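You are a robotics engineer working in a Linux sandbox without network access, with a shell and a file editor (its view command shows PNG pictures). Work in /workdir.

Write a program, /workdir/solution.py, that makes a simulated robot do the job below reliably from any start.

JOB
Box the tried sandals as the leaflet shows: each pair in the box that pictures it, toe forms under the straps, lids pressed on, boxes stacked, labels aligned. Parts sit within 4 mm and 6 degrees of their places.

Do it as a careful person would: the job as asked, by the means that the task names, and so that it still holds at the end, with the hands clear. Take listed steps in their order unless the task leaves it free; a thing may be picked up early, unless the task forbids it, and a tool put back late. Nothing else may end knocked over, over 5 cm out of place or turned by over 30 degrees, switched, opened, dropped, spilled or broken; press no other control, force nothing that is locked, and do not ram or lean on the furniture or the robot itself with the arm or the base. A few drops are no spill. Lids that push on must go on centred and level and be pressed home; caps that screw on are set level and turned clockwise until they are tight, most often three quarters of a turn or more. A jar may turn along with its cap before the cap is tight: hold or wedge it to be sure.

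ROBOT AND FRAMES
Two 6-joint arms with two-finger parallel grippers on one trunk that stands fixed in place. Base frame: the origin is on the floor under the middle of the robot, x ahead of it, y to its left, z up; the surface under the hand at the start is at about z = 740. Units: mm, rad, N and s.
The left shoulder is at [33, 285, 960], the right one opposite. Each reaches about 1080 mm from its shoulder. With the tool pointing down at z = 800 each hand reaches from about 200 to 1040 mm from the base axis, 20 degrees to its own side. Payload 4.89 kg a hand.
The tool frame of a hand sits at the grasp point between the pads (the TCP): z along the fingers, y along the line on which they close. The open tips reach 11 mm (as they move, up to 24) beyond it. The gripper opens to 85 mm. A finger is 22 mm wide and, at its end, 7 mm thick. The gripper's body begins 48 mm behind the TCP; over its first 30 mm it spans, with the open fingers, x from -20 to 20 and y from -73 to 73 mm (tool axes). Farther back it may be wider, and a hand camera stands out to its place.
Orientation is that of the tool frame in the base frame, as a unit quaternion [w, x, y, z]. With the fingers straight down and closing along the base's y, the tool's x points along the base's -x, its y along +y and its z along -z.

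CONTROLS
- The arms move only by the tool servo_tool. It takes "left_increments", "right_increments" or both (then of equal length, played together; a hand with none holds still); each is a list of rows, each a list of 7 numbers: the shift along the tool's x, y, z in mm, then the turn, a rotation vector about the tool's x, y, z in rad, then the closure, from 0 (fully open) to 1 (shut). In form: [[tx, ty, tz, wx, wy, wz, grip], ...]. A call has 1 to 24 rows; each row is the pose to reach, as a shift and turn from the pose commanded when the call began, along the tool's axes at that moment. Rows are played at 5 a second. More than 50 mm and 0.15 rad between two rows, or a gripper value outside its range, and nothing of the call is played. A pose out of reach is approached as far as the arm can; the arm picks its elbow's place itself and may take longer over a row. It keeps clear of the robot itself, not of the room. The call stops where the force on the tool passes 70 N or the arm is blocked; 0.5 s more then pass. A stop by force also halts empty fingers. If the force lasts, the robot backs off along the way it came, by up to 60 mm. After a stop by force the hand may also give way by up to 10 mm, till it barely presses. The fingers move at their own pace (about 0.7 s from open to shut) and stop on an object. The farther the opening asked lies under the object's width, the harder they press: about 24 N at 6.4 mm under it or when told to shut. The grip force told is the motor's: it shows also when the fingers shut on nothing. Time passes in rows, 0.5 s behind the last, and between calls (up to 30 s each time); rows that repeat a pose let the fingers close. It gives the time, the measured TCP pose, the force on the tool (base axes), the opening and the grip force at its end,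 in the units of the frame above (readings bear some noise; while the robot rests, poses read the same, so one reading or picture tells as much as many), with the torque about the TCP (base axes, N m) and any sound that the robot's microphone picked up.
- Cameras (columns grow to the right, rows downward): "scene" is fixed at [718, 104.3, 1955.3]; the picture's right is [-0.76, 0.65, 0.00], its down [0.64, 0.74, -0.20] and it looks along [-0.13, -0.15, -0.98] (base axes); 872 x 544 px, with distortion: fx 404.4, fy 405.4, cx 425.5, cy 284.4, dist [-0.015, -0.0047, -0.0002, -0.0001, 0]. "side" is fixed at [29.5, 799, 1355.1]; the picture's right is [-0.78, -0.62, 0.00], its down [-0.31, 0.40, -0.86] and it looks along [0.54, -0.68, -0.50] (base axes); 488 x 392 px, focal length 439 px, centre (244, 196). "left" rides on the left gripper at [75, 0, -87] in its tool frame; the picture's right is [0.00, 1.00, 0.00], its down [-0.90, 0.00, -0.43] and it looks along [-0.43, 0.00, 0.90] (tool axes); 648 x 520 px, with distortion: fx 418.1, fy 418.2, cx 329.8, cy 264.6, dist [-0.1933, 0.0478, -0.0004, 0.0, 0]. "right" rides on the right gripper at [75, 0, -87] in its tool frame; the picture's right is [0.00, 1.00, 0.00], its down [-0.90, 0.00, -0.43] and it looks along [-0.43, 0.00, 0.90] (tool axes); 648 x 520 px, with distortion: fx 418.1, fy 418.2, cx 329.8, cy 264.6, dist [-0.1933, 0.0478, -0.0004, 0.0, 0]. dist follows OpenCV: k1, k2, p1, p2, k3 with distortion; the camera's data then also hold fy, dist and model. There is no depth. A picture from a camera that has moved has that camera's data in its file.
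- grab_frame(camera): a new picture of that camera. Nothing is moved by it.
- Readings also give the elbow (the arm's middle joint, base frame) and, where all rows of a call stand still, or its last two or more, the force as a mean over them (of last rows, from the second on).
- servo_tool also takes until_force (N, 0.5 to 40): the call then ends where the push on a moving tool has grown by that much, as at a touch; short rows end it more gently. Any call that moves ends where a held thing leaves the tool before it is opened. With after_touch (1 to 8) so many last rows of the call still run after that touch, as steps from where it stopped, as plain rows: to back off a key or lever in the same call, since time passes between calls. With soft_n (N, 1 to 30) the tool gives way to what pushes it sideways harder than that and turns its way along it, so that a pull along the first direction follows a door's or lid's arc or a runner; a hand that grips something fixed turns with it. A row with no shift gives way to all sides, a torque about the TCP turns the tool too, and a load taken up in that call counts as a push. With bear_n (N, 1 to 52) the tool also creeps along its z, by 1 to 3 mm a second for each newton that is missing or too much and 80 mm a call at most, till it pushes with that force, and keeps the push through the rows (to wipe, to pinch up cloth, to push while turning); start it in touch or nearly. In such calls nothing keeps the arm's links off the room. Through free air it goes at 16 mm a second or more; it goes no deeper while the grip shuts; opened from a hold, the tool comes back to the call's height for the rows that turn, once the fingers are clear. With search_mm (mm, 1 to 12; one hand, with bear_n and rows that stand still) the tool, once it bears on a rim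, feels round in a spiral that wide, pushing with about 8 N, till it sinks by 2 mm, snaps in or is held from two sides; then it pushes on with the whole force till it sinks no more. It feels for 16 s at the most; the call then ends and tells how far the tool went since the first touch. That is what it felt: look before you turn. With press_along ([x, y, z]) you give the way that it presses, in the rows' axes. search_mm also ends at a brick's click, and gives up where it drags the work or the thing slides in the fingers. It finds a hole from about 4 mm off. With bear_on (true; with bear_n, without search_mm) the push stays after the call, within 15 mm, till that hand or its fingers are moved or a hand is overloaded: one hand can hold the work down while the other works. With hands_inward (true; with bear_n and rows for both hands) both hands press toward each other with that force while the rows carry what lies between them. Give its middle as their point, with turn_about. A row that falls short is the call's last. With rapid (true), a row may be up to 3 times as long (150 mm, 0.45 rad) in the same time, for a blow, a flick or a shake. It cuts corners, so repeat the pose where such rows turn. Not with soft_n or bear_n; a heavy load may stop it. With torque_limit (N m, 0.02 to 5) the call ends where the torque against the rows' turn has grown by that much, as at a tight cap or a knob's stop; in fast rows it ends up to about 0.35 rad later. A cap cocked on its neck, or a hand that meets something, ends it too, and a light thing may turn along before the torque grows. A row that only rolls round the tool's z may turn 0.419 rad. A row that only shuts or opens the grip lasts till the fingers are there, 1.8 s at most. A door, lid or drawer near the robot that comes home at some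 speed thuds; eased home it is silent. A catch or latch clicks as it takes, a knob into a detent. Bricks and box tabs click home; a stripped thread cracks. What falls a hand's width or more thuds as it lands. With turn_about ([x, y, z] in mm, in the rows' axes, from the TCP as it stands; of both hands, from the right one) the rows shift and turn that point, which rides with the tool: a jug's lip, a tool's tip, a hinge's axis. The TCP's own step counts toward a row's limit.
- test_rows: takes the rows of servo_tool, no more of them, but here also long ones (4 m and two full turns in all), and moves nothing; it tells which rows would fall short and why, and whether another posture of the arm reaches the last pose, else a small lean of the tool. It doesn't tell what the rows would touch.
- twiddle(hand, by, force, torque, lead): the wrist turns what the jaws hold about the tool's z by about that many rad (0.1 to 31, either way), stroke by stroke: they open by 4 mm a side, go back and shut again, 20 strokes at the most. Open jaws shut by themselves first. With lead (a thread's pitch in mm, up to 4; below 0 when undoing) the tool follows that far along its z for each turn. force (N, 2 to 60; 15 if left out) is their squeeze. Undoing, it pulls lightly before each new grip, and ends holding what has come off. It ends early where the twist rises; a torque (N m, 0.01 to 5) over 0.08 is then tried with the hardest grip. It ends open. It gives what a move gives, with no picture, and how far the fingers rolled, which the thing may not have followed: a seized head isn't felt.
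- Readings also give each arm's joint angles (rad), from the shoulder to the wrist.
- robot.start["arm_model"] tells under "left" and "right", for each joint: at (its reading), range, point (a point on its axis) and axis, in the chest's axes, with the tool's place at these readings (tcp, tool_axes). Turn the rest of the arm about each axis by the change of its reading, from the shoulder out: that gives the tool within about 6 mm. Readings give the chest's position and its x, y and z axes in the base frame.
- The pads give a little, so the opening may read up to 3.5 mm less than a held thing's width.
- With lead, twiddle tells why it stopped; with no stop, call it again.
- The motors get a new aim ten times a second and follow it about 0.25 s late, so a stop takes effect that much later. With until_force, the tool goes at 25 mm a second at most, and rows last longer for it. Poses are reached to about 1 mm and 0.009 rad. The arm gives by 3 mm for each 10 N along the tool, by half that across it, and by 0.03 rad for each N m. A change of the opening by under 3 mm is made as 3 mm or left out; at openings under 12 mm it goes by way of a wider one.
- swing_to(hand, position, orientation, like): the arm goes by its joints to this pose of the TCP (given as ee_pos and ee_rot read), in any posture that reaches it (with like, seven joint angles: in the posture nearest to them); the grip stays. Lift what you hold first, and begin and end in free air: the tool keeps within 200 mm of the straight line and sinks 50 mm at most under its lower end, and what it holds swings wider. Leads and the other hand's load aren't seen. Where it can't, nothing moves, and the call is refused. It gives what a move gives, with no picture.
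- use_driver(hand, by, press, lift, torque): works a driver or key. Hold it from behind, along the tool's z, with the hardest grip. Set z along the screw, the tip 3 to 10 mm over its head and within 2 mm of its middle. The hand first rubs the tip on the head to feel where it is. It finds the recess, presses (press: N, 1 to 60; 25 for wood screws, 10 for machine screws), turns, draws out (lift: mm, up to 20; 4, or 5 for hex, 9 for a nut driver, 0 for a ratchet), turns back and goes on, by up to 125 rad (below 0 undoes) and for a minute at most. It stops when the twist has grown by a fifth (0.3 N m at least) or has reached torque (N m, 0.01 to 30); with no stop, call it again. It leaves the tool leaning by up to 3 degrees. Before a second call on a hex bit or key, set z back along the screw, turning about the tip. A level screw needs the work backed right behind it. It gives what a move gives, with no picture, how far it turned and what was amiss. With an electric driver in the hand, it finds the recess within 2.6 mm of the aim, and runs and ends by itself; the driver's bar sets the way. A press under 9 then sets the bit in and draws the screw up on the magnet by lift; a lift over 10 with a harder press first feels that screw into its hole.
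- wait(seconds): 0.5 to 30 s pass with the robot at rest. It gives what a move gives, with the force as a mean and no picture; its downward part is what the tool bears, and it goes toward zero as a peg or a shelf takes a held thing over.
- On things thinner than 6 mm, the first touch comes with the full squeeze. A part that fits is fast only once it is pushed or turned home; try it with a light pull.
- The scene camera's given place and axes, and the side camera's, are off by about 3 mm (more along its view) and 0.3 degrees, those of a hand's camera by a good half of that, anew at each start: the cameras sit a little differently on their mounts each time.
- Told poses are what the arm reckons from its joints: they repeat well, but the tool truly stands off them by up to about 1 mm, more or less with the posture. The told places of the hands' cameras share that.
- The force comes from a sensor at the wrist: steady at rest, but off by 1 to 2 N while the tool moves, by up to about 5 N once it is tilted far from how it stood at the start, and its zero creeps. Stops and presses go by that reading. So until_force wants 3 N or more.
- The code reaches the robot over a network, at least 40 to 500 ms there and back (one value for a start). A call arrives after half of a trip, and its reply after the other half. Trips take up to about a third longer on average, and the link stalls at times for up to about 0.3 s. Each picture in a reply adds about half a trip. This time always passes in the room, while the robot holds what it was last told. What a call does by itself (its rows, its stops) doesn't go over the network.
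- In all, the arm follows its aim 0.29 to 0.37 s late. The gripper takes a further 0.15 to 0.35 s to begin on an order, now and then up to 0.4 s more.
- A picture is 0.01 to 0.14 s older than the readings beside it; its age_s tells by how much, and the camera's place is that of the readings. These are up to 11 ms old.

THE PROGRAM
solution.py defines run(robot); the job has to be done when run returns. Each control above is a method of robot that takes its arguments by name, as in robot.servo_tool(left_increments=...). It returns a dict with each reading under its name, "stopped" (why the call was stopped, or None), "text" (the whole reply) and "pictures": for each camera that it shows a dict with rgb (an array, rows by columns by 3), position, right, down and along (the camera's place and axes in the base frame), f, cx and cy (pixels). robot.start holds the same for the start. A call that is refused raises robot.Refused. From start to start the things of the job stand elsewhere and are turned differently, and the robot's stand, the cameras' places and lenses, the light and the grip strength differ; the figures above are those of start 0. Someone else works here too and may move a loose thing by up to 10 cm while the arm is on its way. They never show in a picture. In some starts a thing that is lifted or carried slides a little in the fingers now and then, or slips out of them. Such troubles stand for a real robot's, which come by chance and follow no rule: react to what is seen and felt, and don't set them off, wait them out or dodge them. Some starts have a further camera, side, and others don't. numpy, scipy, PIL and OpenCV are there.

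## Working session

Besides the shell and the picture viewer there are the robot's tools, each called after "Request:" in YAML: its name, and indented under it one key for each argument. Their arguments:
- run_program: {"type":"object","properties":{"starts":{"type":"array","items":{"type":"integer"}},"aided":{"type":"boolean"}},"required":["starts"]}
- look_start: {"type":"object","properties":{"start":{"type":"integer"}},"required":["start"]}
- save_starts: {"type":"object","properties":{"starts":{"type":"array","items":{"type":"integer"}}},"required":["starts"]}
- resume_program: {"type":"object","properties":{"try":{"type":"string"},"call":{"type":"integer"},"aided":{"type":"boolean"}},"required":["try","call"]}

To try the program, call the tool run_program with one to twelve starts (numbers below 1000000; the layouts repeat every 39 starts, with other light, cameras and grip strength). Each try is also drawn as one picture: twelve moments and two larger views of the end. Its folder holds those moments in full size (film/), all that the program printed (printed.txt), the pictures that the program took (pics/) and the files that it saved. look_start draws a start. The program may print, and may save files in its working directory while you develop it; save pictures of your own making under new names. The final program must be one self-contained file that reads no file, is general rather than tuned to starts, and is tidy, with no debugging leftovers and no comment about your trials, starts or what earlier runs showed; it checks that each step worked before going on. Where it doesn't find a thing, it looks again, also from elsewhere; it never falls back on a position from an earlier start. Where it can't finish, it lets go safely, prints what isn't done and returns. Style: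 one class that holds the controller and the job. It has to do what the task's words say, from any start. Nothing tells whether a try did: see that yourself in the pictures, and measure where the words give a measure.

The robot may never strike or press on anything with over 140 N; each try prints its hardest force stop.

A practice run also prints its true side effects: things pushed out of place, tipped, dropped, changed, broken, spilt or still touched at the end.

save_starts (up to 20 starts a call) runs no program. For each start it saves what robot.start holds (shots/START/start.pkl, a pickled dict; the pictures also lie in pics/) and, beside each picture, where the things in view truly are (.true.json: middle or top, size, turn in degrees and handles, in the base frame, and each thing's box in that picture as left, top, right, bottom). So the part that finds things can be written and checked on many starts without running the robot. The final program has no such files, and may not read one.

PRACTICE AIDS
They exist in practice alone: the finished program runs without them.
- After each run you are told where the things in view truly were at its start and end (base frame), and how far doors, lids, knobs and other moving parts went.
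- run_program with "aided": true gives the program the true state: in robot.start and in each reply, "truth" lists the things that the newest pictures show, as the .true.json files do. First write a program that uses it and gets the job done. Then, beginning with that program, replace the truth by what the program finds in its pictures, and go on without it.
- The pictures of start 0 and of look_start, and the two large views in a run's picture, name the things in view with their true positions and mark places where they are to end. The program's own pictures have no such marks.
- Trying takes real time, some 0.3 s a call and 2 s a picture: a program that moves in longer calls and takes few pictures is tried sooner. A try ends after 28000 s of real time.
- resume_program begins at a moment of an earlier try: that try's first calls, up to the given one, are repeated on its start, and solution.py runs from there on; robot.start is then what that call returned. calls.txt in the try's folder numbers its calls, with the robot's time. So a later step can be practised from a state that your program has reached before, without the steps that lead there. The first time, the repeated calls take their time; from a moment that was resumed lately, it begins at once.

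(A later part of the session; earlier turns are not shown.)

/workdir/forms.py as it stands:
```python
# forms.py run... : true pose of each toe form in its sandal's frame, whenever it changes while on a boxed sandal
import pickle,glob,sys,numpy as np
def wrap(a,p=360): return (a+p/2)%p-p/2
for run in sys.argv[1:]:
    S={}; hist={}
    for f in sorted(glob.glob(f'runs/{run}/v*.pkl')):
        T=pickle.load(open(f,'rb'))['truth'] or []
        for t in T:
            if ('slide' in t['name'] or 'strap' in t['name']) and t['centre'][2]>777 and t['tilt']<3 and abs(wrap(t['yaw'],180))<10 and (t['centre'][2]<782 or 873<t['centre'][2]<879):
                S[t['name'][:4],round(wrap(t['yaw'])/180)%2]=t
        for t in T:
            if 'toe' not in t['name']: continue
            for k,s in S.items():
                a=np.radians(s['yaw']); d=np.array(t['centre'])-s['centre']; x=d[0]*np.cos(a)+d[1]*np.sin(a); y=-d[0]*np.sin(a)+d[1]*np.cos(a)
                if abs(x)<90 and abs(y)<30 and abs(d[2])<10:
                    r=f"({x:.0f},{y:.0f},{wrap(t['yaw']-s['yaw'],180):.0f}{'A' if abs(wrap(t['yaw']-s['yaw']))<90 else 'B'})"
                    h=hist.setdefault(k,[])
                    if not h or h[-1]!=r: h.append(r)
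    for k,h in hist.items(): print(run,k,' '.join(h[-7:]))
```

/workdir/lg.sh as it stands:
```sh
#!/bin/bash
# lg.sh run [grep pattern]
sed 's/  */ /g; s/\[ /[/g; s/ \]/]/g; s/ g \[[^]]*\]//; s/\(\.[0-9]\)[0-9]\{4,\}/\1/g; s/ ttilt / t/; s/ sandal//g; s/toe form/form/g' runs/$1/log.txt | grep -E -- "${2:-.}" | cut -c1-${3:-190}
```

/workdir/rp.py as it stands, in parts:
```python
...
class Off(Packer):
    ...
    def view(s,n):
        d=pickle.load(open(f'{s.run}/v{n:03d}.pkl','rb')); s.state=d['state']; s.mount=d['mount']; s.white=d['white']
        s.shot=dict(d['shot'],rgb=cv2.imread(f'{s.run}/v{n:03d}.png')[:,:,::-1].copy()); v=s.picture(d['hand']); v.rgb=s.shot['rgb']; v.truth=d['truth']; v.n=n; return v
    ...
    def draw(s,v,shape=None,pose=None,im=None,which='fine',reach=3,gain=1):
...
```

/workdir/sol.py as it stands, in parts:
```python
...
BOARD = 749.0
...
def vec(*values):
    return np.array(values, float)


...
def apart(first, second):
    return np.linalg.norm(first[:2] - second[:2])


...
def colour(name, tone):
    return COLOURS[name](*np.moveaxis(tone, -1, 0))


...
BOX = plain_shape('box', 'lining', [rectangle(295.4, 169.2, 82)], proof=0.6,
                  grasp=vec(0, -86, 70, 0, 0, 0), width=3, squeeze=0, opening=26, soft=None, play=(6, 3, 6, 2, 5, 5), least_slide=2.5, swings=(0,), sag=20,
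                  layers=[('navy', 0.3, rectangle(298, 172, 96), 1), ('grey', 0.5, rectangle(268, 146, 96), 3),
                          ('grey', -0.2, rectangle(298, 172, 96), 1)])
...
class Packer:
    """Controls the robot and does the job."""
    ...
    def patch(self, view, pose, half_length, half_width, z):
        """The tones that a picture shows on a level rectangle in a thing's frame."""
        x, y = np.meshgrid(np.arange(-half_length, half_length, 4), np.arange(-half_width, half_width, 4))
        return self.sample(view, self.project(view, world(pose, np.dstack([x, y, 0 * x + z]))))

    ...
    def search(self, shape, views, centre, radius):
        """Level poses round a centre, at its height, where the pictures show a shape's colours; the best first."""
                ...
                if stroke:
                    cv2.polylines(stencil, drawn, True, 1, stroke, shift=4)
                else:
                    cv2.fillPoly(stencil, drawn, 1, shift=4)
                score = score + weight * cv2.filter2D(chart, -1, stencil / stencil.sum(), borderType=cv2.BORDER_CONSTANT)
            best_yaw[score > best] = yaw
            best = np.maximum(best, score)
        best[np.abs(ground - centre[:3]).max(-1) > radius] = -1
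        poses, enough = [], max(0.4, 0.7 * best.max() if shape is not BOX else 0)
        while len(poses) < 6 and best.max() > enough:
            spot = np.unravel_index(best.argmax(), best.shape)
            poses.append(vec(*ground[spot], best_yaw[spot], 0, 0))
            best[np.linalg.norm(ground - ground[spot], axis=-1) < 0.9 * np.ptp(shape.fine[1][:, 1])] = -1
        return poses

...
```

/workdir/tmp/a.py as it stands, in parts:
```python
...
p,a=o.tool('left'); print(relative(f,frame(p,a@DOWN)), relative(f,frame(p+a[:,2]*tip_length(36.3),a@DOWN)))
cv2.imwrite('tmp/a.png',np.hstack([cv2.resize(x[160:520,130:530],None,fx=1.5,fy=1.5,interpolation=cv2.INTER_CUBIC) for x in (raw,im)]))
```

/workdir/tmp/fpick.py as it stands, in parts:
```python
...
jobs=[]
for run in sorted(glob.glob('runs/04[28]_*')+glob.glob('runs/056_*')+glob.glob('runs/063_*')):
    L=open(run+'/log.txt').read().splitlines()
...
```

Request:
run_program:
  starts: [39,40,42,43,45,47,49,51,52,54,55,57]
  aided: true

```text
start 39: the program ran to its end; ended at 1190 s after 463 calls; force stops 0; side effects: none; picture: runs/064_start39/film.png
truly, at the start (base frame, mm): coral slide sandal middle [417.0, -443.0, 775.0], turned 2.0 degrees; toe form middle [659.0, 382.0, 758.0], turned -27.0 degrees; coral slide sandal middle [487.0, 271.0, 775.0], turned 177.0 degrees; toe form middle [685.0, -395.0, 758.0], turned 174.0 degrees; lagoon sandal box middle [490.0, -113.0, 797.0], turned -90.0 degrees; teal cross-strap sandal middle [463.0, 380.0, 774.0], turned -177.0 degrees; toe form middle [775.0, 425.0, 758.0], turned 138.0 degrees; teal cross-strap sandal middle [487.0, -280.0, 774.0], turned 3.0 degrees; toe form middle [791.0, -453.0, 757.0], turned -70.0 degrees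; navy box lid middle [762.0, 167.0, 763.0], turned -180.0 degrees; navy box lid middle [762.0, -177.0, 763.0], turned -180.0 degrees; coral sandal box middle [490.0, 103.0, 797.0], turned -90.0 degrees; number one cube middle [630.0, -534.0, 754.0], turned -88.0 degrees; number nine cube middle [692.0, -534.0, 754.0], turned -89.0 degrees; number three cube middle [754.0, -534.0, 754.0], turned -92.0 degrees; number nine cube middle [630.0, -596.0, 754.0], turned -94.0 degrees
truly, at the end (base frame, mm): coral slide sandal middle [489.0, 147.0, 779.0], turned 1.0 degrees; toe form middle [514.0, 148.0, 774.0], turned 1.0 degrees; coral slide sandal middle [490.0, 61.0, 779.0], turned 179.0 degrees; toe form middle [514.0, 148.0, 872.0], turned 3.0 degrees; lagoon sandal box middle [492.0, 103.0, 895.0], turned -90.0 degrees; teal cross-strap sandal middle [490.0, 148.0, 876.0], turned 0.0 degrees; toe form middle [467.0, 64.0, 774.0], turned 0.0 degrees; toe form middle [467.0, 62.0, 872.0], turned -179.0 degrees; navy box lid middle [490.0, 104.0, 833.0], turned -90.0 degrees; navy box lid middle [492.0, 103.0, 931.0], turned -90.0 degrees; number one cube middle [630.0, -534.0, 754.0], turned -88.0 degrees; number nine cube middle [630.0, -596.0, 754.0], turned -94.0 degrees
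calls 463 pictures 133 time 1190 cpu 49

start 40: the program ran to its end; ended at 1047 s after 428 calls; force stops 0; side effects: none; picture: runs/064_start40/film.png
truly, at the start (base frame, mm): coral slide sandal middle [317.0, -563.0, 774.0], turned 88.0 degrees; toe form middle [592.0, 321.0, 758.0], turned -54.0 degrees; coral slide sandal middle [387.0, 171.0, 775.0], turned 177.0 degrees; toe form middle [434.0, -476.0, 758.0], turned 165.0 degrees; lagoon sandal box middle [390.0, -213.0, 797.0], turned -90.0 degrees; teal cross-strap sandal middle [363.0, 303.0, 774.0], turned 162.0 degrees; toe form middle [727.0, 295.0, 758.0], turned 28.0 degrees; teal cross-strap sandal middle [387.0, -380.0, 774.0], turned 3.0 degrees; toe form middle [687.0, -534.0, 758.0], turned 165.0 degrees; navy box lid middle [662.0, 67.0, 763.0], turned -180.0 degrees; navy box lid middle [662.0, -277.0, 763.0], turned -180.0 degrees; coral sandal box middle [390.0, 3.0, 797.0], turned -90.0 degrees; number one cube middle [530.0, -634.0, 754.0], turned -88.0 degrees; number nine cube middle [592.0, -634.0, 754.0], turned -89.0 degrees; number three cube middle [654.0, -634.0, 754.0], turned -92.0 degrees; returns board middle [490.0, -105.0, 744.0], turned -90.0 degrees
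truly, at the end (base frame, mm): coral slide sandal middle [389.0, 47.0, 779.0], turned 1.0 degrees; toe form middle [414.0, 48.0, 872.0], turned -3.0 degrees; lagoon sandal box middle [391.0, 4.0, 895.0], turned -90.0 degrees; teal cross-strap sandal middle [391.0, 47.0, 876.0], turned 0.0 degrees; toe form middle [367.0, -37.0, 774.0], turned 0.0 degrees; teal cross-strap sandal middle [391.0, -39.0, 876.0], turned -180.0 degrees; toe form middle [367.0, -38.0, 872.0], turned -177.0 degrees; navy box lid middle [390.0, 4.0, 833.0], turned -90.0 degrees; navy box lid middle [391.0, 4.0, 931.0], turned -89.0 degrees; number one cube middle [530.0, -634.0, 754.0], turned -88.0 degrees; number nine cube middle [530.0, -696.0, 754.0], turned -94.0 degrees; number nine cube middle [592.0, -634.0, 754.0], turned -89.0 degrees; number two cube middle [530.0, -758.0, 754.0], turned -85.0 degrees; number two cube middle [592.0, -696.0, 754.0], turned -98.0 degrees
calls 428 pictures 124 time 1047 cpu 48

start 42: the program ran to its end; ended at 1165 s after 457 calls; force stops 0; side effects: none; picture: runs/064_start42/film.png
truly, at the start (base frame, mm): coral slide sandal middle [423.0, -395.0, 775.0], turned 2.0 degrees; toe form middle [607.0, 453.0, 758.0], turned 18.0 degrees; coral slide sandal middle [437.0, 320.0, 775.0], turned 177.0 degrees; toe form middle [604.0, -353.0, 758.0], turned 170.0 degrees; lagoon sandal box middle [440.0, -63.0, 797.0], turned -90.0 degrees; teal cross-strap sandal middle [413.0, 430.0, 774.0], turned -177.0 degrees; toe form middle [729.0, 494.0, 756.0], turned 153.0 degrees; teal cross-strap sandal middle [437.0, -230.0, 774.0], turned 3.0 degrees; toe form middle [744.0, -386.0, 758.0], turned -174.0 degrees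; navy box lid middle [712.0, 217.0, 763.0], turned 180.0 degrees; navy box lid middle [712.0, -127.0, 763.0], turned 180.0 degrees; coral sandal box middle [440.0, 153.0, 797.0], turned -90.0 degrees; number one cube middle [580.0, -484.0, 754.0], turned -88.0 degrees; returns board middle [540.0, 45.0, 744.0], turned -90.0 degrees; number nine cube middle [642.0, -484.0, 754.0], turned -89.0 degrees; number three cube middle [704.0, -484.0, 754.0], turned -92.0 degrees
truly, at the end (base frame, mm): coral slide sandal middle [439.0, 196.0, 779.0], turned 1.0 degrees; toe form middle [467.0, 195.0, 872.0], turned -179.0 degrees; lagoon sandal box middle [441.0, 152.0, 895.0], turned -90.0 degrees; teal cross-strap sandal middle [443.0, 195.0, 876.0], turned 0.0 degrees; teal cross-strap sandal middle [442.0, 110.0, 876.0], turned 180.0 degrees; toe form middle [418.0, 111.0, 872.0], turned -179.0 degrees; navy box lid middle [440.0, 152.0, 833.0], turned -90.0 degrees; navy box lid middle [441.0, 152.0, 931.0], turned -90.0 degrees; number nine cube middle [580.0, -546.0, 754.0], turned -94.0 degrees; number two cube middle [580.0, -608.0, 754.0], turned -85.0 degrees; number one cube middle [580.0, -484.0, 754.0], turned -88.0 degrees; number nine cube middle [580.0, -670.0, 754.0], turned -90.0 degrees
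   EXC in pick c73 v30: the coral right sandal has moved
calls 457 pictures 129 time 1165 cpu 49

start 43: the program ran to its end; ended at 1163 s after 457 calls; force stops 0; side effects: none; picture: runs/064_start43/film.png
truly, at the start (base frame, mm): coral slide sandal middle [529.0, -305.0, 775.0], turned 176.0 degrees; toe form middle [710.0, 501.0, 758.0], turned -49.0 degrees; coral slide sandal middle [537.0, 370.0, 775.0], turned 177.0 degrees; toe form middle [720.0, -340.0, 758.0], turned -121.0 degrees; lagoon sandal box middle [540.0, -13.0, 797.0], turned -90.0 degrees; teal cross-strap sandal middle [483.0, 502.0, 774.0], turned -5.0 degrees; toe form middle [891.0, 481.0, 758.0], turned -93.0 degrees; teal cross-strap sandal middle [537.0, -180.0, 774.0], turned 3.0 degrees; toe form middle [820.0, -352.0, 757.0], turned 155.0 degrees; navy box lid middle [812.0, 267.0, 763.0], turned 180.0 degrees; navy box lid middle [812.0, -77.0, 763.0], turned 180.0 degrees; coral sandal box middle [540.0, 203.0, 797.0], turned -90.0 degrees; number one cube middle [680.0, -434.0, 754.0], turned -88.0 degrees; returns board middle [640.0, 95.0, 744.0], turned -90.0 degrees; number nine cube middle [742.0, -434.0, 754.0], turned -89.0 degrees; number three cube middle [804.0, -434.0, 754.0], turned -92.0 degrees
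truly, at the end (base frame, mm): coral slide sandal middle [540.0, 247.0, 779.0], turned 1.0 degrees; toe form middle [565.0, 249.0, 774.0], turned 2.0 degrees; coral slide sandal middle [540.0, 161.0, 779.0], turned 179.0 degrees; toe form middle [563.0, 245.0, 872.0], turned -4.0 degrees; lagoon sandal box middle [540.0, 203.0, 895.0], turned -90.0 degrees; teal cross-strap sandal middle [539.0, 244.0, 876.0], turned 1.0 degrees; toe form middle [516.0, 160.0, 774.0], turned 180.0 degrees; toe form middle [517.0, 161.0, 872.0], turned 2.0 degrees; navy box lid middle [541.0, 204.0, 833.0], turned -90.0 degrees; navy box lid middle [540.0, 203.0, 931.0], turned -90.0 degrees
calls 457 pictures 129 time 1162 cpu 49

start 45: the program ran to its end; ended at 29 s after 14 calls; force stops 0; side effects: none; picture: runs/064_start45/film.png
truly, at the start (base frame, mm): coral slide sandal middle [339.0, -417.0, 775.0], turned -3.0 degrees; toe form middle [567.0, 420.0, 758.0], turned 140.0 degrees; coral slide sandal middle [387.0, 271.0, 775.0], turned 177.0 degrees; toe form middle [539.0, -433.0, 758.0], turned 52.0 degrees; lagoon sandal box middle [390.0, -113.0, 797.0], turned -90.0 degrees; teal cross-strap sandal middle [326.0, 424.0, 774.0], turned 1.0 degrees; toe form middle [679.0, 445.0, 756.0], turned -159.0 degrees; teal cross-strap sandal middle [387.0, -280.0, 774.0], turned 3.0 degrees; toe form middle [645.0, -392.0, 758.0], turned 104.0 degrees; navy box lid middle [662.0, 167.0, 763.0], turned -180.0 degrees; navy box lid middle [662.0, -177.0, 763.0], turned -180.0 degrees; coral sandal box middle [390.0, 103.0, 797.0], turned -90.0 degrees; number three cube middle [654.0, -534.0, 754.0], turned -92.0 degrees; number nine cube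 middle [592.0, -534.0, 754.0], turned -89.0 degrees; returns board middle [490.0, -5.0, 744.0], turned -90.0 degrees; number one cube middle [530.0, -534.0, 754.0], turned -88.0 degrees
truly, at the end (base frame, mm): coral slide sandal middle [339.0, -417.0, 775.0], turned -3.0 degrees; toe form middle [567.0, 420.0, 758.0], turned 140.0 degrees; coral slide sandal middle [387.0, 271.0, 775.0], turned 177.0 degrees; toe form middle [539.0, -433.0, 758.0], turned 52.0 degrees; lagoon sandal box middle [390.0, -113.0, 797.0], turned -90.0 degrees; teal cross-strap sandal middle [326.0, 424.0, 774.0], turned 1.0 degrees; toe form middle [679.0, 445.0, 756.0], turned -159.0 degrees; teal cross-strap sandal middle [387.0, -280.0, 774.0], turned 3.0 degrees; toe form middle [645.0, -392.0, 758.0], turned 104.0 degrees; navy box lid middle [662.0, 167.0, 763.0], turned -180.0 degrees; navy box lid middle [662.0, -177.0, 763.0], turned -180.0 degrees; number one cube middle [530.0, -534.0, 754.0], turned -88.0 degrees; number nine cube middle [530.0, -596.0, 754.0], turned -94.0 degrees; number two cube middle [530.0, -658.0, 754.0], turned -85.0 degrees; number nine cube middle [530.0, -720.0, 754.0], turned -90.0 degrees; number nine cube middle [592.0, -534.0, 754.0], turned -89.0 degrees
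Stopped: two boxes were not found. Not done: finding the boxes, boxing the coral pair, its toe forms, the first lid, stacking the boxes, boxing the teal pair, the teal pair's toe forms, the second lid, squaring up the stack.
calls 14 pictures 7 time 28 cpu 3

start 47: the program ran to its end; ended at 1102 s after 459 calls; force stops 0; side effects: none; picture: runs/064_start47/film.png
truly, at the start (base frame, mm): coral slide sandal middle [413.0, -340.0, 775.0], turned -3.0 degrees; toe form middle [582.0, 476.0, 758.0], turned 92.0 degrees; coral slide sandal middle [437.0, 320.0, 775.0], turned 177.0 degrees; toe form middle [582.0, -378.0, 758.0], turned -75.0 degrees; lagoon sandal box middle [440.0, -63.0, 797.0], turned -90.0 degrees; teal cross-strap sandal middle [413.0, 430.0, 774.0], turned -177.0 degrees; toe form middle [749.0, 492.0, 756.0], turned 9.0 degrees; teal cross-strap sandal middle [437.0, -230.0, 774.0], turned 3.0 degrees; toe form middle [768.0, -408.0, 756.0], turned 59.0 degrees; navy box lid middle [712.0, 217.0, 763.0], turned 180.0 degrees; navy box lid middle [712.0, -127.0, 763.0], turned 180.0 degrees; coral sandal box middle [440.0, 153.0, 797.0], turned -90.0 degrees; returns board middle [540.0, 45.0, 744.0], turned -90.0 degrees; boxing leaflet middle [925.0, 9.0, 873.0], turned -90.0 degrees
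truly, at the end (base frame, mm): coral slide sandal middle [439.0, 197.0, 779.0], turned 0.0 degrees; toe form middle [465.0, 196.0, 774.0], turned -179.0 degrees; coral slide sandal middle [440.0, 109.0, 779.0], turned 179.0 degrees; toe form middle [465.0, 198.0, 872.0], turned 3.0 degrees; lagoon sandal box middle [442.0, 153.0, 895.0], turned -90.0 degrees; teal cross-strap sandal middle [441.0, 198.0, 876.0], turned 0.0 degrees; toe form middle [417.0, 111.0, 774.0], turned -179.0 degrees; toe form middle [418.0, 113.0, 872.0], turned -1.0 degrees; navy box lid middle [441.0, 153.0, 833.0], turned -90.0 degrees; navy box lid middle [442.0, 153.0, 931.0], turned -90.0 degrees; number nine cube middle [580.0, -546.0, 754.0], turned -94.0 degrees; number two cube middle [580.0, -608.0, 754.0], turned -85.0 degrees; number one cube middle [580.0, -484.0, 754.0], turned -88.0 degrees; number nine cube middle [580.0, -670.0, 754.0], turned -90.0 degrees
   EXC in set_down c359 v109: stopped in row 7 (right hand): the held thing left the tool; the commanded pose is now the measured one
calls 459 pictures 131 time 1102 cpu 49

start 49: the program ran to its end; ended at 1123 s after 424 calls; force stops 0; side effects: none; picture: runs/064_start49/film.png
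truly, at the start (base frame, mm): coral slide sandal middle [518.0, -554.0, 774.0], turned 42.0 degrees; toe form middle [690.0, 343.0, 756.0], turned 2.0 degrees; coral slide sandal middle [537.0, 170.0, 775.0], turned 177.0 degrees; toe form middle [695.0, -489.0, 758.0], turned -116.0 degrees; lagoon sandal box middle [540.0, -213.0, 797.0], turned -90.0 degrees; teal cross-strap sandal middle [495.0, 296.0, 774.0], turned 2.0 degrees; toe form middle [839.0, 326.0, 758.0], turned 13.0 degrees; teal cross-strap sandal middle [537.0, -380.0, 774.0], turned 3.0 degrees; toe form middle [859.0, -557.0, 755.0], turned -164.0 degrees; navy box lid middle [812.0, 67.0, 763.0], turned 180.0 degrees; navy box lid middle [812.0, -277.0, 763.0], turned 180.0 degrees; coral sandal box middle [540.0, 3.0, 797.0], turned -90.0 degrees; returns board middle [640.0, -105.0, 744.0], turned -90.0 degrees; number one cube middle [680.0, -634.0, 754.0], turned -88.0 degrees; number nine cube middle [742.0, -634.0, 754.0], turned -89.0 degrees
truly, at the end (base frame, mm): coral slide sandal middle [540.0, 45.0, 779.0], turned 1.0 degrees; toe form middle [564.0, 45.0, 774.0], turned -2.0 degrees; coral slide sandal middle [540.0, -42.0, 779.0], turned 179.0 degrees; lagoon sandal box middle [541.0, 2.0, 895.0], turned -90.0 degrees; teal cross-strap sandal middle [540.0, 46.0, 876.0], turned -1.0 degrees; toe form middle [517.0, -40.0, 774.0], turned -1.0 degrees; navy box lid middle [540.0, 2.0, 833.0], turned -90.0 degrees; navy box lid middle [541.0, 2.0, 931.0], turned -90.0 degrees
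calls 424 pictures 121 time 1122 cpu 47

start 51: the program ran to its end; ended at 893 s after 385 calls; force stops 0; side effects: none; picture: runs/064_start51/film.png
truly, at the start (base frame, mm): coral slide sandal middle [363.0, -390.0, 775.0], turned -3.0 degrees; toe form middle [576.0, 404.0, 758.0], turned 50.0 degrees; coral slide sandal middle [387.0, 270.0, 775.0], turned 177.0 degrees; toe form middle [530.0, -394.0, 758.0], turned 99.0 degrees; lagoon sandal box middle [390.0, -113.0, 797.0], turned -90.0 degrees; teal cross-strap sandal middle [363.0, 380.0, 774.0], turned -177.0 degrees; toe form middle [765.0, 385.0, 755.0], turned -88.0 degrees; teal cross-strap sandal middle [387.0, -280.0, 774.0], turned 3.0 degrees; toe form middle [722.0, -420.0, 758.0], turned 136.0 degrees; navy box lid middle [662.0, 167.0, 763.0], turned 180.0 degrees; navy box lid middle [662.0, -177.0, 763.0], turned 180.0 degrees; coral sandal box middle [390.0, 103.0, 797.0], turned -90.0 degrees; returns board middle [490.0, -5.0, 744.0], turned -90.0 degrees; number nine cube middle [592.0, -534.0, 754.0], turned -89.0 degrees; number one cube middle [530.0, -534.0, 754.0], turned -88.0 degrees; number three cube middle [654.0, -534.0, 754.0], turned -92.0 degrees
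truly, at the end (base frame, mm): coral slide sandal middle [389.0, 146.0, 779.0], turned 1.0 degrees; toe form middle [412.0, 147.0, 774.0], turned -177.0 degrees; coral slide sandal middle [390.0, 61.0, 779.0], turned -180.0 degrees; toe form middle [411.0, 147.0, 872.0], turned -180.0 degrees; lagoon sandal box middle [390.0, 102.0, 895.0], turned -90.0 degrees; teal cross-strap sandal middle [389.0, 146.0, 876.0], turned 0.0 degrees; toe form middle [366.0, 62.0, 774.0], turned 179.0 degrees; teal cross-strap sandal middle [390.0, 59.0, 876.0], turned -180.0 degrees; toe form middle [722.0, -420.0, 758.0], turned 136.0 degrees; navy box lid middle [390.0, 103.0, 833.0], turned -90.0 degrees; navy box lid middle [662.0, -177.0, 763.0], turned 180.0 degrees; number one cube middle [530.0, -534.0, 754.0], turned -88.0 degrees; number nine cube middle [530.0, -596.0, 754.0], turned -94.0 degrees; number two cube middle [530.0, -658.0, 754.0], turned -85.0 degrees; number nine cube middle [530.0, -720.0, 754.0], turned -90.0 degrees; number nine cube middle [592.0, -534.0, 754.0], turned -89.0 degrees
   EXC in insert_form c383 v111: the toe form does not go under the straps
Stopped: the toe form does not go under the straps. Not done: the teal pair's toe forms, the second lid, squaring up the stack.
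calls 385 pictures 111 time 893 cpu 42

start 52: the program ran to its end; ended at 905 s after 388 calls; force stops 0; side effects: none; picture: runs/064_start52/film.png
truly, at the start (base frame, mm): coral slide sandal middle [413.0, -340.0, 775.0], turned -3.0 degrees; toe form middle [610.0, 435.0, 758.0], turned -47.0 degrees; coral slide sandal middle [437.0, 320.0, 775.0], turned 177.0 degrees; toe form middle [598.0, -393.0, 758.0], turned 22.0 degrees; lagoon sandal box middle [440.0, -63.0, 797.0], turned -90.0 degrees; teal cross-strap sandal middle [413.0, 430.0, 774.0], turned -177.0 degrees; toe form middle [754.0, 447.0, 758.0], turned -177.0 degrees; teal cross-strap sandal middle [437.0, -230.0, 774.0], turned 3.0 degrees; toe form middle [782.0, -380.0, 758.0], turned -5.0 degrees; navy box lid middle [712.0, 217.0, 763.0], turned 180.0 degrees; navy box lid middle [712.0, -127.0, 763.0], turned 180.0 degrees; coral sandal box middle [440.0, 153.0, 797.0], turned -90.0 degrees; boxing leaflet middle [926.0, 112.0, 873.0], turned -90.0 degrees; returns board middle [540.0, 45.0, 744.0], turned -90.0 degrees; number one cube middle [580.0, -484.0, 754.0], turned -88.0 degrees; number nine cube middle [642.0, -484.0, 754.0], turned -89.0 degrees
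truly, at the end (base frame, mm): coral slide sandal middle [438.0, 196.0, 779.0], turned 0.0 degrees; toe form middle [463.0, 198.0, 774.0], turned 1.0 degrees; coral slide sandal middle [439.0, 109.0, 779.0], turned 179.0 degrees; toe form middle [462.0, 196.0, 872.0], turned -178.0 degrees; lagoon sandal box middle [441.0, 152.0, 895.0], turned -90.0 degrees; teal cross-strap sandal middle [439.0, 195.0, 876.0], turned 1.0 degrees; toe form middle [416.0, 112.0, 774.0], turned 1.0 degrees; teal cross-strap sandal middle [440.0, 109.0, 876.0], turned -180.0 degrees; toe form middle [782.0, -380.0, 758.0], turned -5.0 degrees; navy box lid middle [440.0, 153.0, 833.0], turned -90.0 degrees; navy box lid middle [712.0, -127.0, 763.0], turned 180.0 degrees; number nine cube middle [580.0, -546.0, 754.0], turned -94.0 degrees; number two cube middle [580.0, -608.0, 754.0], turned -85.0 degrees; number one cube middle [580.0, -484.0, 754.0], turned -88.0 degrees; number nine cube middle [580.0, -670.0, 754.0], turned -90.0 degrees
   EXC in pick c96 v38: the toe form has moved
   EXC in insert_form c386 v115: the toe form does not go under the straps
Stopped: the toe form does not go under the straps. Not done: the teal pair's toe forms, the second lid, squaring up the stack.
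calls 388 pictures 115 time 905 cpu 43

start 54: the program ran to its end; ended at 1221 s after 462 calls; force stops 0; side effects: none; picture: runs/064_start54/film.png
truly, at the start (base frame, mm): coral slide sandal middle [463.0, -490.0, 775.0], turned -3.0 degrees; toe form middle [693.0, 303.0, 758.0], turned 44.0 degrees; coral slide sandal middle [483.0, 214.0, 775.0], turned 0.0 degrees; toe form middle [630.0, -561.0, 755.0], turned 90.0 degrees; lagoon sandal box middle [490.0, -213.0, 797.0], turned -90.0 degrees; teal cross-strap sandal middle [469.0, 318.0, 774.0], turned 6.0 degrees; toe form middle [852.0, 328.0, 758.0], turned -36.0 degrees; teal cross-strap sandal middle [487.0, -380.0, 774.0], turned 3.0 degrees; toe form middle [825.0, -543.0, 758.0], turned 73.0 degrees; navy box lid middle [762.0, 67.0, 763.0], turned 180.0 degrees; navy box lid middle [762.0, -277.0, 763.0], turned 180.0 degrees; coral sandal box middle [490.0, 3.0, 797.0], turned -90.0 degrees; number one cube middle [630.0, -634.0, 754.0], turned -88.0 degrees; number nine cube middle [692.0, -634.0, 754.0], turned -89.0 degrees; returns board middle [590.0, -105.0, 744.0], turned -90.0 degrees; number three cube middle [754.0, -634.0, 754.0], turned -92.0 degrees
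truly, at the end (base frame, mm): coral slide sandal middle [491.0, 46.0, 779.0], turned 0.0 degrees; toe form middle [515.0, 46.0, 774.0], turned -179.0 degrees; coral slide sandal middle [491.0, -41.0, 779.0], turned 179.0 degrees; toe form middle [516.0, 45.0, 872.0], turned -179.0 degrees; lagoon sandal box middle [492.0, 2.0, 895.0], turned -90.0 degrees; teal cross-strap sandal middle [492.0, 45.0, 876.0], turned 0.0 degrees; toe form middle [467.0, -40.0, 774.0], turned -179.0 degrees; toe form middle [468.0, -39.0, 872.0], turned 1.0 degrees; navy box lid middle [491.0, 3.0, 833.0], turned -90.0 degrees; navy box lid middle [492.0, 2.0, 931.0], turned -90.0 degrees; number one cube middle [630.0, -634.0, 754.0], turned -88.0 degrees
calls 462 pictures 128 time 1221 cpu 48

start 55: the program ran to its end; ended at 1217 s after 493 calls; force stops 0; side effects: none; picture: runs/064_start55/film.png
truly, at the start (base frame, mm): coral slide sandal middle [463.0, -440.0, 775.0], turned -3.0 degrees; toe form middle [646.0, 343.0, 758.0], turned 166.0 degrees; coral slide sandal middle [487.0, 220.0, 775.0], turned 177.0 degrees; toe form middle [653.0, -488.0, 758.0], turned -167.0 degrees; lagoon sandal box middle [490.0, -163.0, 797.0], turned -90.0 degrees; teal cross-strap sandal middle [463.0, 330.0, 774.0], turned -177.0 degrees; toe form middle [767.0, 365.0, 758.0], turned 123.0 degrees; teal cross-strap sandal middle [487.0, -330.0, 774.0], turned 3.0 degrees; toe form middle [862.0, -461.0, 757.0], turned 126.0 degrees; navy box lid middle [762.0, 117.0, 763.0], turned 180.0 degrees; navy box lid middle [762.0, -227.0, 763.0], turned 180.0 degrees; coral sandal box middle [490.0, 53.0, 797.0], turned -90.0 degrees; number one cube middle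 [630.0, -584.0, 754.0], turned -88.0 degrees; returns board middle [590.0, -55.0, 744.0], turned -90.0 degrees; number nine cube middle [692.0, -584.0, 754.0], turned -89.0 degrees; number three cube middle [754.0, -584.0, 754.0], turned -92.0 degrees
truly, at the end (base frame, mm): coral slide sandal middle [488.0, 96.0, 779.0], turned 0.0 degrees; toe form middle [512.0, 97.0, 774.0], turned -179.0 degrees; coral slide sandal middle [488.0, 10.0, 779.0], turned 178.0 degrees; toe form middle [512.0, 97.0, 872.0], turned 2.0 degrees; lagoon sandal box middle [491.0, 52.0, 895.0], turned -90.0 degrees; teal cross-strap sandal middle [489.0, 96.0, 876.0], turned 1.0 degrees; toe form middle [465.0, 12.0, 774.0], turned 1.0 degrees; toe form middle [466.0, 10.0, 872.0], turned 2.0 degrees; navy box lid middle [490.0, 53.0, 833.0], turned -90.0 degrees; navy box lid middle [491.0, 52.0, 931.0], turned -90.0 degrees; number one cube middle [630.0, -584.0, 754.0], turned -88.0 degrees
   EXC in set_down c53 v23: stopped in row 6 (right hand): the held thing left the tool; the commanded pose is now the measured one
   EXC in set_down c303 v92: stopped in row 16 (right hand): the held thing left the tool; the commanded pose is now the measured one
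   EXC in set_down c386 v115: stopped in row 5 (right hand): the held thing left the tool; the commanded pose is now the measured one
calls 493 pictures 144 time 1216 cpu 51

start 57: the program ran to its end; ended at 26 s after 14 calls; force stops 0; side effects: none; picture: runs/064_start57/film.png
truly, at the start (base frame, mm): coral slide sandal middle [413.0, -390.0, 775.0], turned -3.0 degrees; toe form middle [586.0, 411.0, 758.0], turned 80.0 degrees; coral slide sandal middle [437.0, 270.0, 775.0], turned 177.0 degrees; toe form middle [635.0, -395.0, 758.0], turned 174.0 degrees; lagoon sandal box middle [440.0, -113.0, 797.0], turned -90.0 degrees; teal cross-strap sandal middle [413.0, 380.0, 774.0], turned -177.0 degrees; toe form middle [776.0, 404.0, 758.0], turned 149.0 degrees; teal cross-strap sandal middle [437.0, -280.0, 774.0], turned 3.0 degrees; toe form middle [808.0, -430.0, 758.0], turned 46.0 degrees; navy box lid middle [712.0, 167.0, 763.0], turned 180.0 degrees; navy box lid middle [712.0, -177.0, 763.0], turned 180.0 degrees; number one cube middle [580.0, -534.0, 754.0], turned -88.0 degrees; number nine cube middle [642.0, -534.0, 754.0], turned -89.0 degrees; coral sandal box middle [440.0, 103.0, 797.0], turned -90.0 degrees; number three cube middle [704.0, -534.0, 754.0], turned -92.0 degrees; returns board middle [540.0, -5.0, 744.0], turned -90.0 degrees
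truly, at the end (base frame, mm): coral slide sandal middle [413.0, -390.0, 775.0], turned -3.0 degrees; toe form middle [586.0, 411.0, 758.0], turned 80.0 degrees; coral slide sandal middle [437.0, 270.0, 775.0], turned 177.0 degrees; toe form middle [635.0, -395.0, 758.0], turned 174.0 degrees; lagoon sandal box middle [440.0, -113.0, 797.0], turned -90.0 degrees; teal cross-strap sandal middle [413.0, 380.0, 774.0], turned -177.0 degrees; toe form middle [776.0, 404.0, 758.0], turned 149.0 degrees; teal cross-strap sandal middle [437.0, -280.0, 774.0], turned 3.0 degrees; toe form middle [808.0, -430.0, 758.0], turned 46.0 degrees; navy box lid middle [712.0, 167.0, 763.0], turned 180.0 degrees; navy box lid middle [712.0, -177.0, 763.0], turned 180.0 degrees; number one cube middle [580.0, -534.0, 754.0], turned -88.0 degrees; number nine cube middle [580.0, -596.0, 754.0], turned -94.0 degrees; number two cube middle [580.0, -658.0, 754.0], turned -85.0 degrees; number nine cube middle [580.0, -720.0, 754.0], turned -90.0 degrees
Stopped: two boxes were not found. Not done: finding the boxes, boxing the coral pair, its toe forms, the first lid, stacking the boxes, boxing the teal pair, the teal pair's toe forms, the second lid, squaring up the stack.
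calls 14 pictures 7 time 26 cpu 3
```

```bash
cd /workdir; ./lg.sh 064_start45 | head; ./lg.sh 064_start57 | head -8; for s in 51 52; do ./lg.sh 064_start$s "form_in|push_form|lead_form|let_go|stop|short" 150 | tail -32 | head -20; done; python forms.py 064_start51 064_start52
```

```text
 > survey c0 t0 ()
 > find c9 t11 (box, [388. 103. 749. 0. 0. 0.], [388. 103. 749. 0. 0. 0.], left, 130)
 fit box [7] -> [390.5 103.5 747.8 -0. -0.2 0.] q 0.99 ERR [0.4 0.4 -1.2] -0.0 t0
 fit box [7] -> [390.5 103.5 749. -0. 0. 0.] q 0.99 ERR [0.5 0.5 -0.] -0.0 t0
 fit box [7] -> [390.5 103.5 749. -0. 0. 0.] q 0.99 ERR [0.5 0.5 -0.] -0.0 t0
 < find (left, [390.5 103.5 749. -0. 0. 0.], v7)
 > recover c12 t22 ()
calls 14 pictures 7 time 28 cpu 3
 > survey c0 t0 ()
 > find c9 t9 (box, [436. -110. 749. 0. 0. 0.], [436. -110. 749. 0. 0. 0.], right, 130)
 fit box [7] -> [439.7 -112.5 745.4 0.1 0. 0.3] q 0.97 ERR [-0.3 0.3 -3.6] 0.1 t0
 fit box [7] -> [437.7 -112.7 749. 0.1 0. -0.] q 0.51 ERR [-2.3 0.3 -0.] 0.1 t0
 fit box [7] -> [441.6 -112.7 749. 0.1 -0. -0.] q 0.51 ERR [1.6 0.3 -0.] 0.1 t0
 < find (right, [439.7 -112.5 745.4 0.1 0. 0.3], v7)
 > recover c12 t20 ()
calls 14 pictures 7 time 26 cpu 3
 > lead_form c333 t775 (right, teal left, [-59.6 -11. 15.3 -1.7 0. -0.])
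 > let_go c337 t789 (right, 43) 37.4 8.3 [-1. -0.5 -0.7]
 > form_in_sandal c339 t793 (right, teal left)
 < form_in_sandal [11.9 0.8 12.9 -0.1 2. -0.]
 > push_form c341 t795 (right, teal left, [11.9 0.8 12.9 -0.1 2. -0.])
 > let_go c344 t805 (right, 0) 0.0 18.2 [-0.9 -0.1 -0.2]
 > form_in_sandal c345 t806 (right, teal left)
 < form_in_sandal [20.6 1. 12.7 -0. 1.2 -0.]
 > push_form c347 t809 (right, teal left, [20.6 1. 12.7 -0. 1.2 -0.])
 > let_go c350 t818 (right, 0) 0.0 18.8 [-1.1 -0.7 -0.2]
 > form_in_sandal c351 t820 (right, teal left)
 < form_in_sandal [20.3 1.1 12.6 0.1 2. 0.]
 > push_form c353 t822 (right, teal left, [20.3 1.1 12.6 0.1 2. 0.])
 > let_go c356 t831 (right, 0) 0.0 18.1 [-0.6 -0.6 -0.2]
 > form_in_sandal c357 t832 (right, teal left)
 < form_in_sandal [21.2 1.1 12.7 -0. 1.2 -0.]
 > push_form c359 t835 (right, teal left, [21.2 1.1 12.7 -0. 1.2 -0.])
 > let_go c362 t844 (right, 0) 0.0 18.5 [-0.8 -0.7 -0.8]
 > form_in_sandal c363 t845 (right, teal left)
 < form_in_sandal [21.1 1.1 12.7 0.2 1.2 0.]
 > lead_form c336 t785 (right, teal left, [-60.2 -9.3 15.3 -0.5 -0. -0.])
 > let_go c340 t800 (right, 43) 37.4 6.0 [0.9 0.4 0.1]
 > form_in_sandal c342 t803 (right, teal left)
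 < form_in_sandal [11.4 0.9 12.9 0.3 2. 0.]
 > push_form c344 t806 (right, teal left, [11.4 0.9 12.9 0.3 2. 0.])
 > let_go c347 t815 (right, 0) 0.0 16.8 [0.9 0.3 0.9]
 > form_in_sandal c348 t817 (right, teal left)
 < form_in_sandal [20.1 0.9 12.7 0.2 1.2 0.]
 > push_form c350 t819 (right, teal left, [20.1 0.9 12.7 0.2 1.2 0.])
 > let_go c353 t828 (right, 0) 0.0 15.3 [1.8 0.1 0.9]
 > form_in_sandal c354 t830 (right, teal left)
 < form_in_sandal [21. 1. 12.7 0.3 1.2 0.]
 > push_form c356 t832 (right, teal left, [21. 1. 12.7 0.3 1.2 0.])
 > let_go c359 t841 (right, 0) 0.0 16.7 [1.1 0.3 0.5]
 > form_in_sandal c360 t843 (right, teal left)
 < form_in_sandal [21.1 1. 12.7 0.2 1.2 0.]
 > push_form c362 t846 (right, teal left, [21.1 1. 12.7 0.2 1.2 0.])
 > let_go c365 t854 (right, 0) 0.0 11.9 [1.4 0.6 0.2]
 > form_in_sandal c366 t856 (right, teal left)
 < form_in_sandal [21. 1. 12.7 0.3 1.2 0.]
064_start51 ('cora', 0) (-59,-9,-1B) (-58,-10,-1B) (16,1,3B) (24,1,2B) (23,1,2B)
064_start51 ('cora', 1) (-57,-6,0A) (-58,-9,0A) (14,-1,-1A) (24,-0,-1A) (23,-1,-1A) (24,-1,-1A)
064_start51 ('teal', 0) (-60,-7,0B) (-61,-7,0B) (-59,-12,-1B) (13,1,0B) (22,1,0B)
064_start52 ('cora', 0) (-59,-10,0A) (-59,-8,0A) (13,2,1A) (25,2,1A) (25,1,1A) (25,2,1A)
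064_start52 ('cora', 1) (14,-4,3B) (23,-4,2B) (23,-3,2B) (23,-4,2B) (23,-3,2B) (23,-4,2B) (23,-3,2B)
064_start52 ('teal', 0) (-60,-10,0B) (13,1,0B) (22,1,1B) (23,1,1B)
```

```bash
cd /workdir; cat mont.py; cat > tmp/bx.py <<'EOF'
from rp import *
ims=[]
for run in ('064_start45','064_start57'):
    o=Off(run); V=[o.view(n) for n in range(1,7)]
    print(run,[p[[0,1,3]] for p in o.search(BOX,V,vec(600,0,BOARD),620)])
    for v in V[:2]: ims.append(o.draw(v))
    for v in V[:4]:
        for t in v.truth:
            if 'sandal box' in t['name']:
                p=vec(*t['centre'][:2],BOARD,0,0,0); T=o.patch(v,p,100,50,4)
                if np.isfinite(T).mean()>.5: print(v.n,v.hand,t['name'],np.round(np.nanmedian(T,(0,1)),2).tolist(),'grey',round(float(np.nanmean(colour('grey',T))),2))
cv2.imwrite('tmp/a.png',np.vstack([np.hstack(ims[:2]),np.hstack(ims[2:])]))
EOF
python - < tmp/bx.py
```

```text
import cv2,numpy as np,sys
def mont(files,out,cols=3,scale=1.0,rot=False):
    ims=[cv2.imread(f) if isinstance(f,str) else f for f in files]
    h=max(i.shape[0] for i in ims); w=max(i.shape[1] for i in ims)
    o=[]
    for f,i in zip(files,ims):
        c=np.zeros((h,w,3),np.uint8); c[:i.shape[0],:i.shape[1]]=i[::-1,::-1] if rot else i
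        if isinstance(f,str): cv2.putText(c,f.split('/')[-1],(4,16),0,0.55,(0,255,255),1)
        o.append(c)
    while len(o)%cols: o.append(np.zeros_like(o[0]))
    m=np.vstack([np.hstack(o[i:i+cols]) for i in range(0,len(o),cols)])
    if scale!=1: m=cv2.resize(m,None,fx=scale,fy=scale,interpolation=cv2.INTER_AREA if scale<1 else cv2.INTER_CUBIC)
    cv2.imwrite(out,m)
if __name__=='__main__':
    mont(sys.argv[4:],sys.argv[1],int(sys.argv[2]),float(sys.argv[3]))
064_start45 [array([388., 103.,   0.])]
1 left lagoon sandal box [0.0, 0.01, 0.31] grey 0.66
1 left coral sandal box [0.01, 0.0, 0.32] grey 1.0
2 right lagoon sandal box [0.03, -0.02, 0.36] grey 1.0
2 right coral sandal box [0.02, -0.01, 0.3] grey 0.64
064_start57 [array([ 436., -110.,    0.])]
1 left lagoon sandal box [0.03, -0.04, -0.15] grey 0.66
1 left coral sandal box [0.03, -0.05, 0.0] grey 1.0
2 right lagoon sandal box [0.02, -0.03, 0.18] grey 1.0
2 right coral sandal box [0.02, -0.03, 0.09] grey 0.67
3 left coral sandal box [0.03, -0.05, -0.05] grey 1.0
4 right lagoon sandal box [0.03, -0.03, -0.0] grey 1.0
```

View /workdir/tmp/a.png

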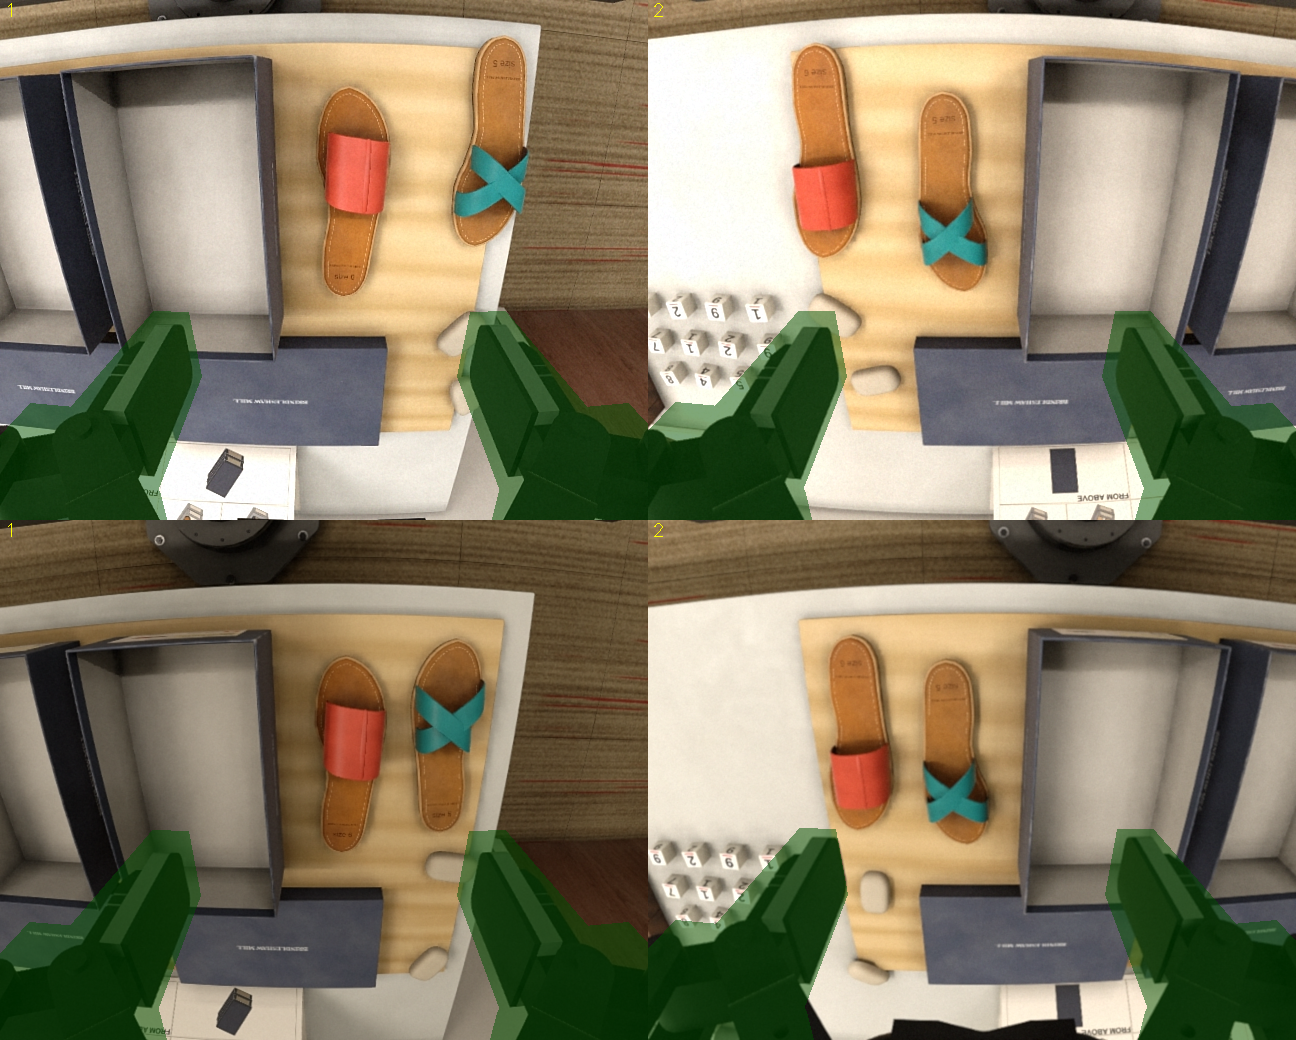

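```bash
cd /workdir; cat > tmp/bx2.py <<'EOF'
import sol,glob,inspect as I,textwrap
from rp import *
from multiprocessing import Pool
src=textwrap.dedent(I.getsource(Packer.search)).replace("max(0.4, 0.7 * best.max() if shape is not BOX else 0)","0.05").replace("best_yaw[spot], 0, 0))","best_yaw[spot], best[spot], 0))")
exec(src); Off.search=search
def work(run):
    try: o=Off(run); V=[o.view(n) for n in range(1,7)]
    except Exception: return None
    T={t['name']:t['centre'] for v in V for t in v.truth or [] if 'sandal box' in t['name']}
    if len(T)<2: return None
    P=o.search(BOX,V,vec(600,0,BOARD),620)
    d=[min(apart(p,vec(*c)) for c in T.values()) for p in P]
    return run[5:],' '.join(f"{p[4]:.2f}{'*' if e<15 else '?' if e<60 else ''}" for p,e in zip(P,d))
runs=sorted(glob.glob('runs/04[28]_*')+glob.glob('runs/06[34]_*'))
for r in Pool(2).map(work,runs):
    if r: print(*r)
EOF
python - < tmp/bx2.py
```

```text
042_start11 0.65* 0.55* 0.29 0.27 0.26 0.23
042_start17 0.79* 0.73* 0.30 0.29 0.26 0.22
042_start27 0.69* 0.64* 0.30 0.29 0.24 0.22
042_start32 0.67* 0.55* 0.37 0.32 0.31 0.29
042_start33 0.70* 0.58* 0.31 0.29 0.22 0.21
042_start38 0.61* 0.59* 0.30 0.29 0.28 0.20
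048_start14 0.69* 0.66* 0.30 0.27 0.26 0.23
048_start2 0.56* 0.42* 0.29 0.28 0.26 0.20
048_start20 0.48* 0.46* 0.29 0.27 0.24 0.22
048_start27 0.68* 0.65* 0.30 0.29 0.24 0.22
048_start33 0.70* 0.57* 0.31 0.29 0.22 0.21
048_start9 0.66* 0.57* 0.30 0.28 0.27 0.24
063_start14 0.69* 0.66* 0.30 0.27 0.26 0.23
063_start25 0.74* 0.64* 0.31 0.28 0.26 0.25
063_start33 0.70* 0.61* 0.31 0.29 0.22 0.21
063_start38 0.61* 0.58* 0.30 0.29 0.28 0.20
063_start5 0.64* 0.61* 0.27 0.27 0.20 0.19
063_start9 0.69* 0.57* 0.30 0.28 0.27 0.24
064_start39 0.85* 0.77* 0.29 0.29 0.28 0.23
064_start40 0.58* 0.48* 0.30 0.27 0.25 0.23
064_start42 0.78* 0.74* 0.33 0.31 0.28 0.27
064_start43 0.79* 0.69* 0.31 0.28 0.23 0.21
064_start45 0.49* 0.40* 0.27 0.26 0.25 0.19
064_start47 0.71* 0.62* 0.31 0.29 0.26 0.22
064_start49 0.68* 0.56* 0.31 0.28 0.28 0.25
064_start51 0.64* 0.63* 0.27 0.25 0.24 0.22
064_start52 0.68* 0.58* 0.29 0.28 0.24 0.21
064_start54 0.67* 0.57* 0.29 0.28 0.25 0.19
064_start55 0.62* 0.58* 0.28 0.28 0.22 0.22
064_start57 0.45* 0.39* 0.29 0.27 0.25 0.23
```

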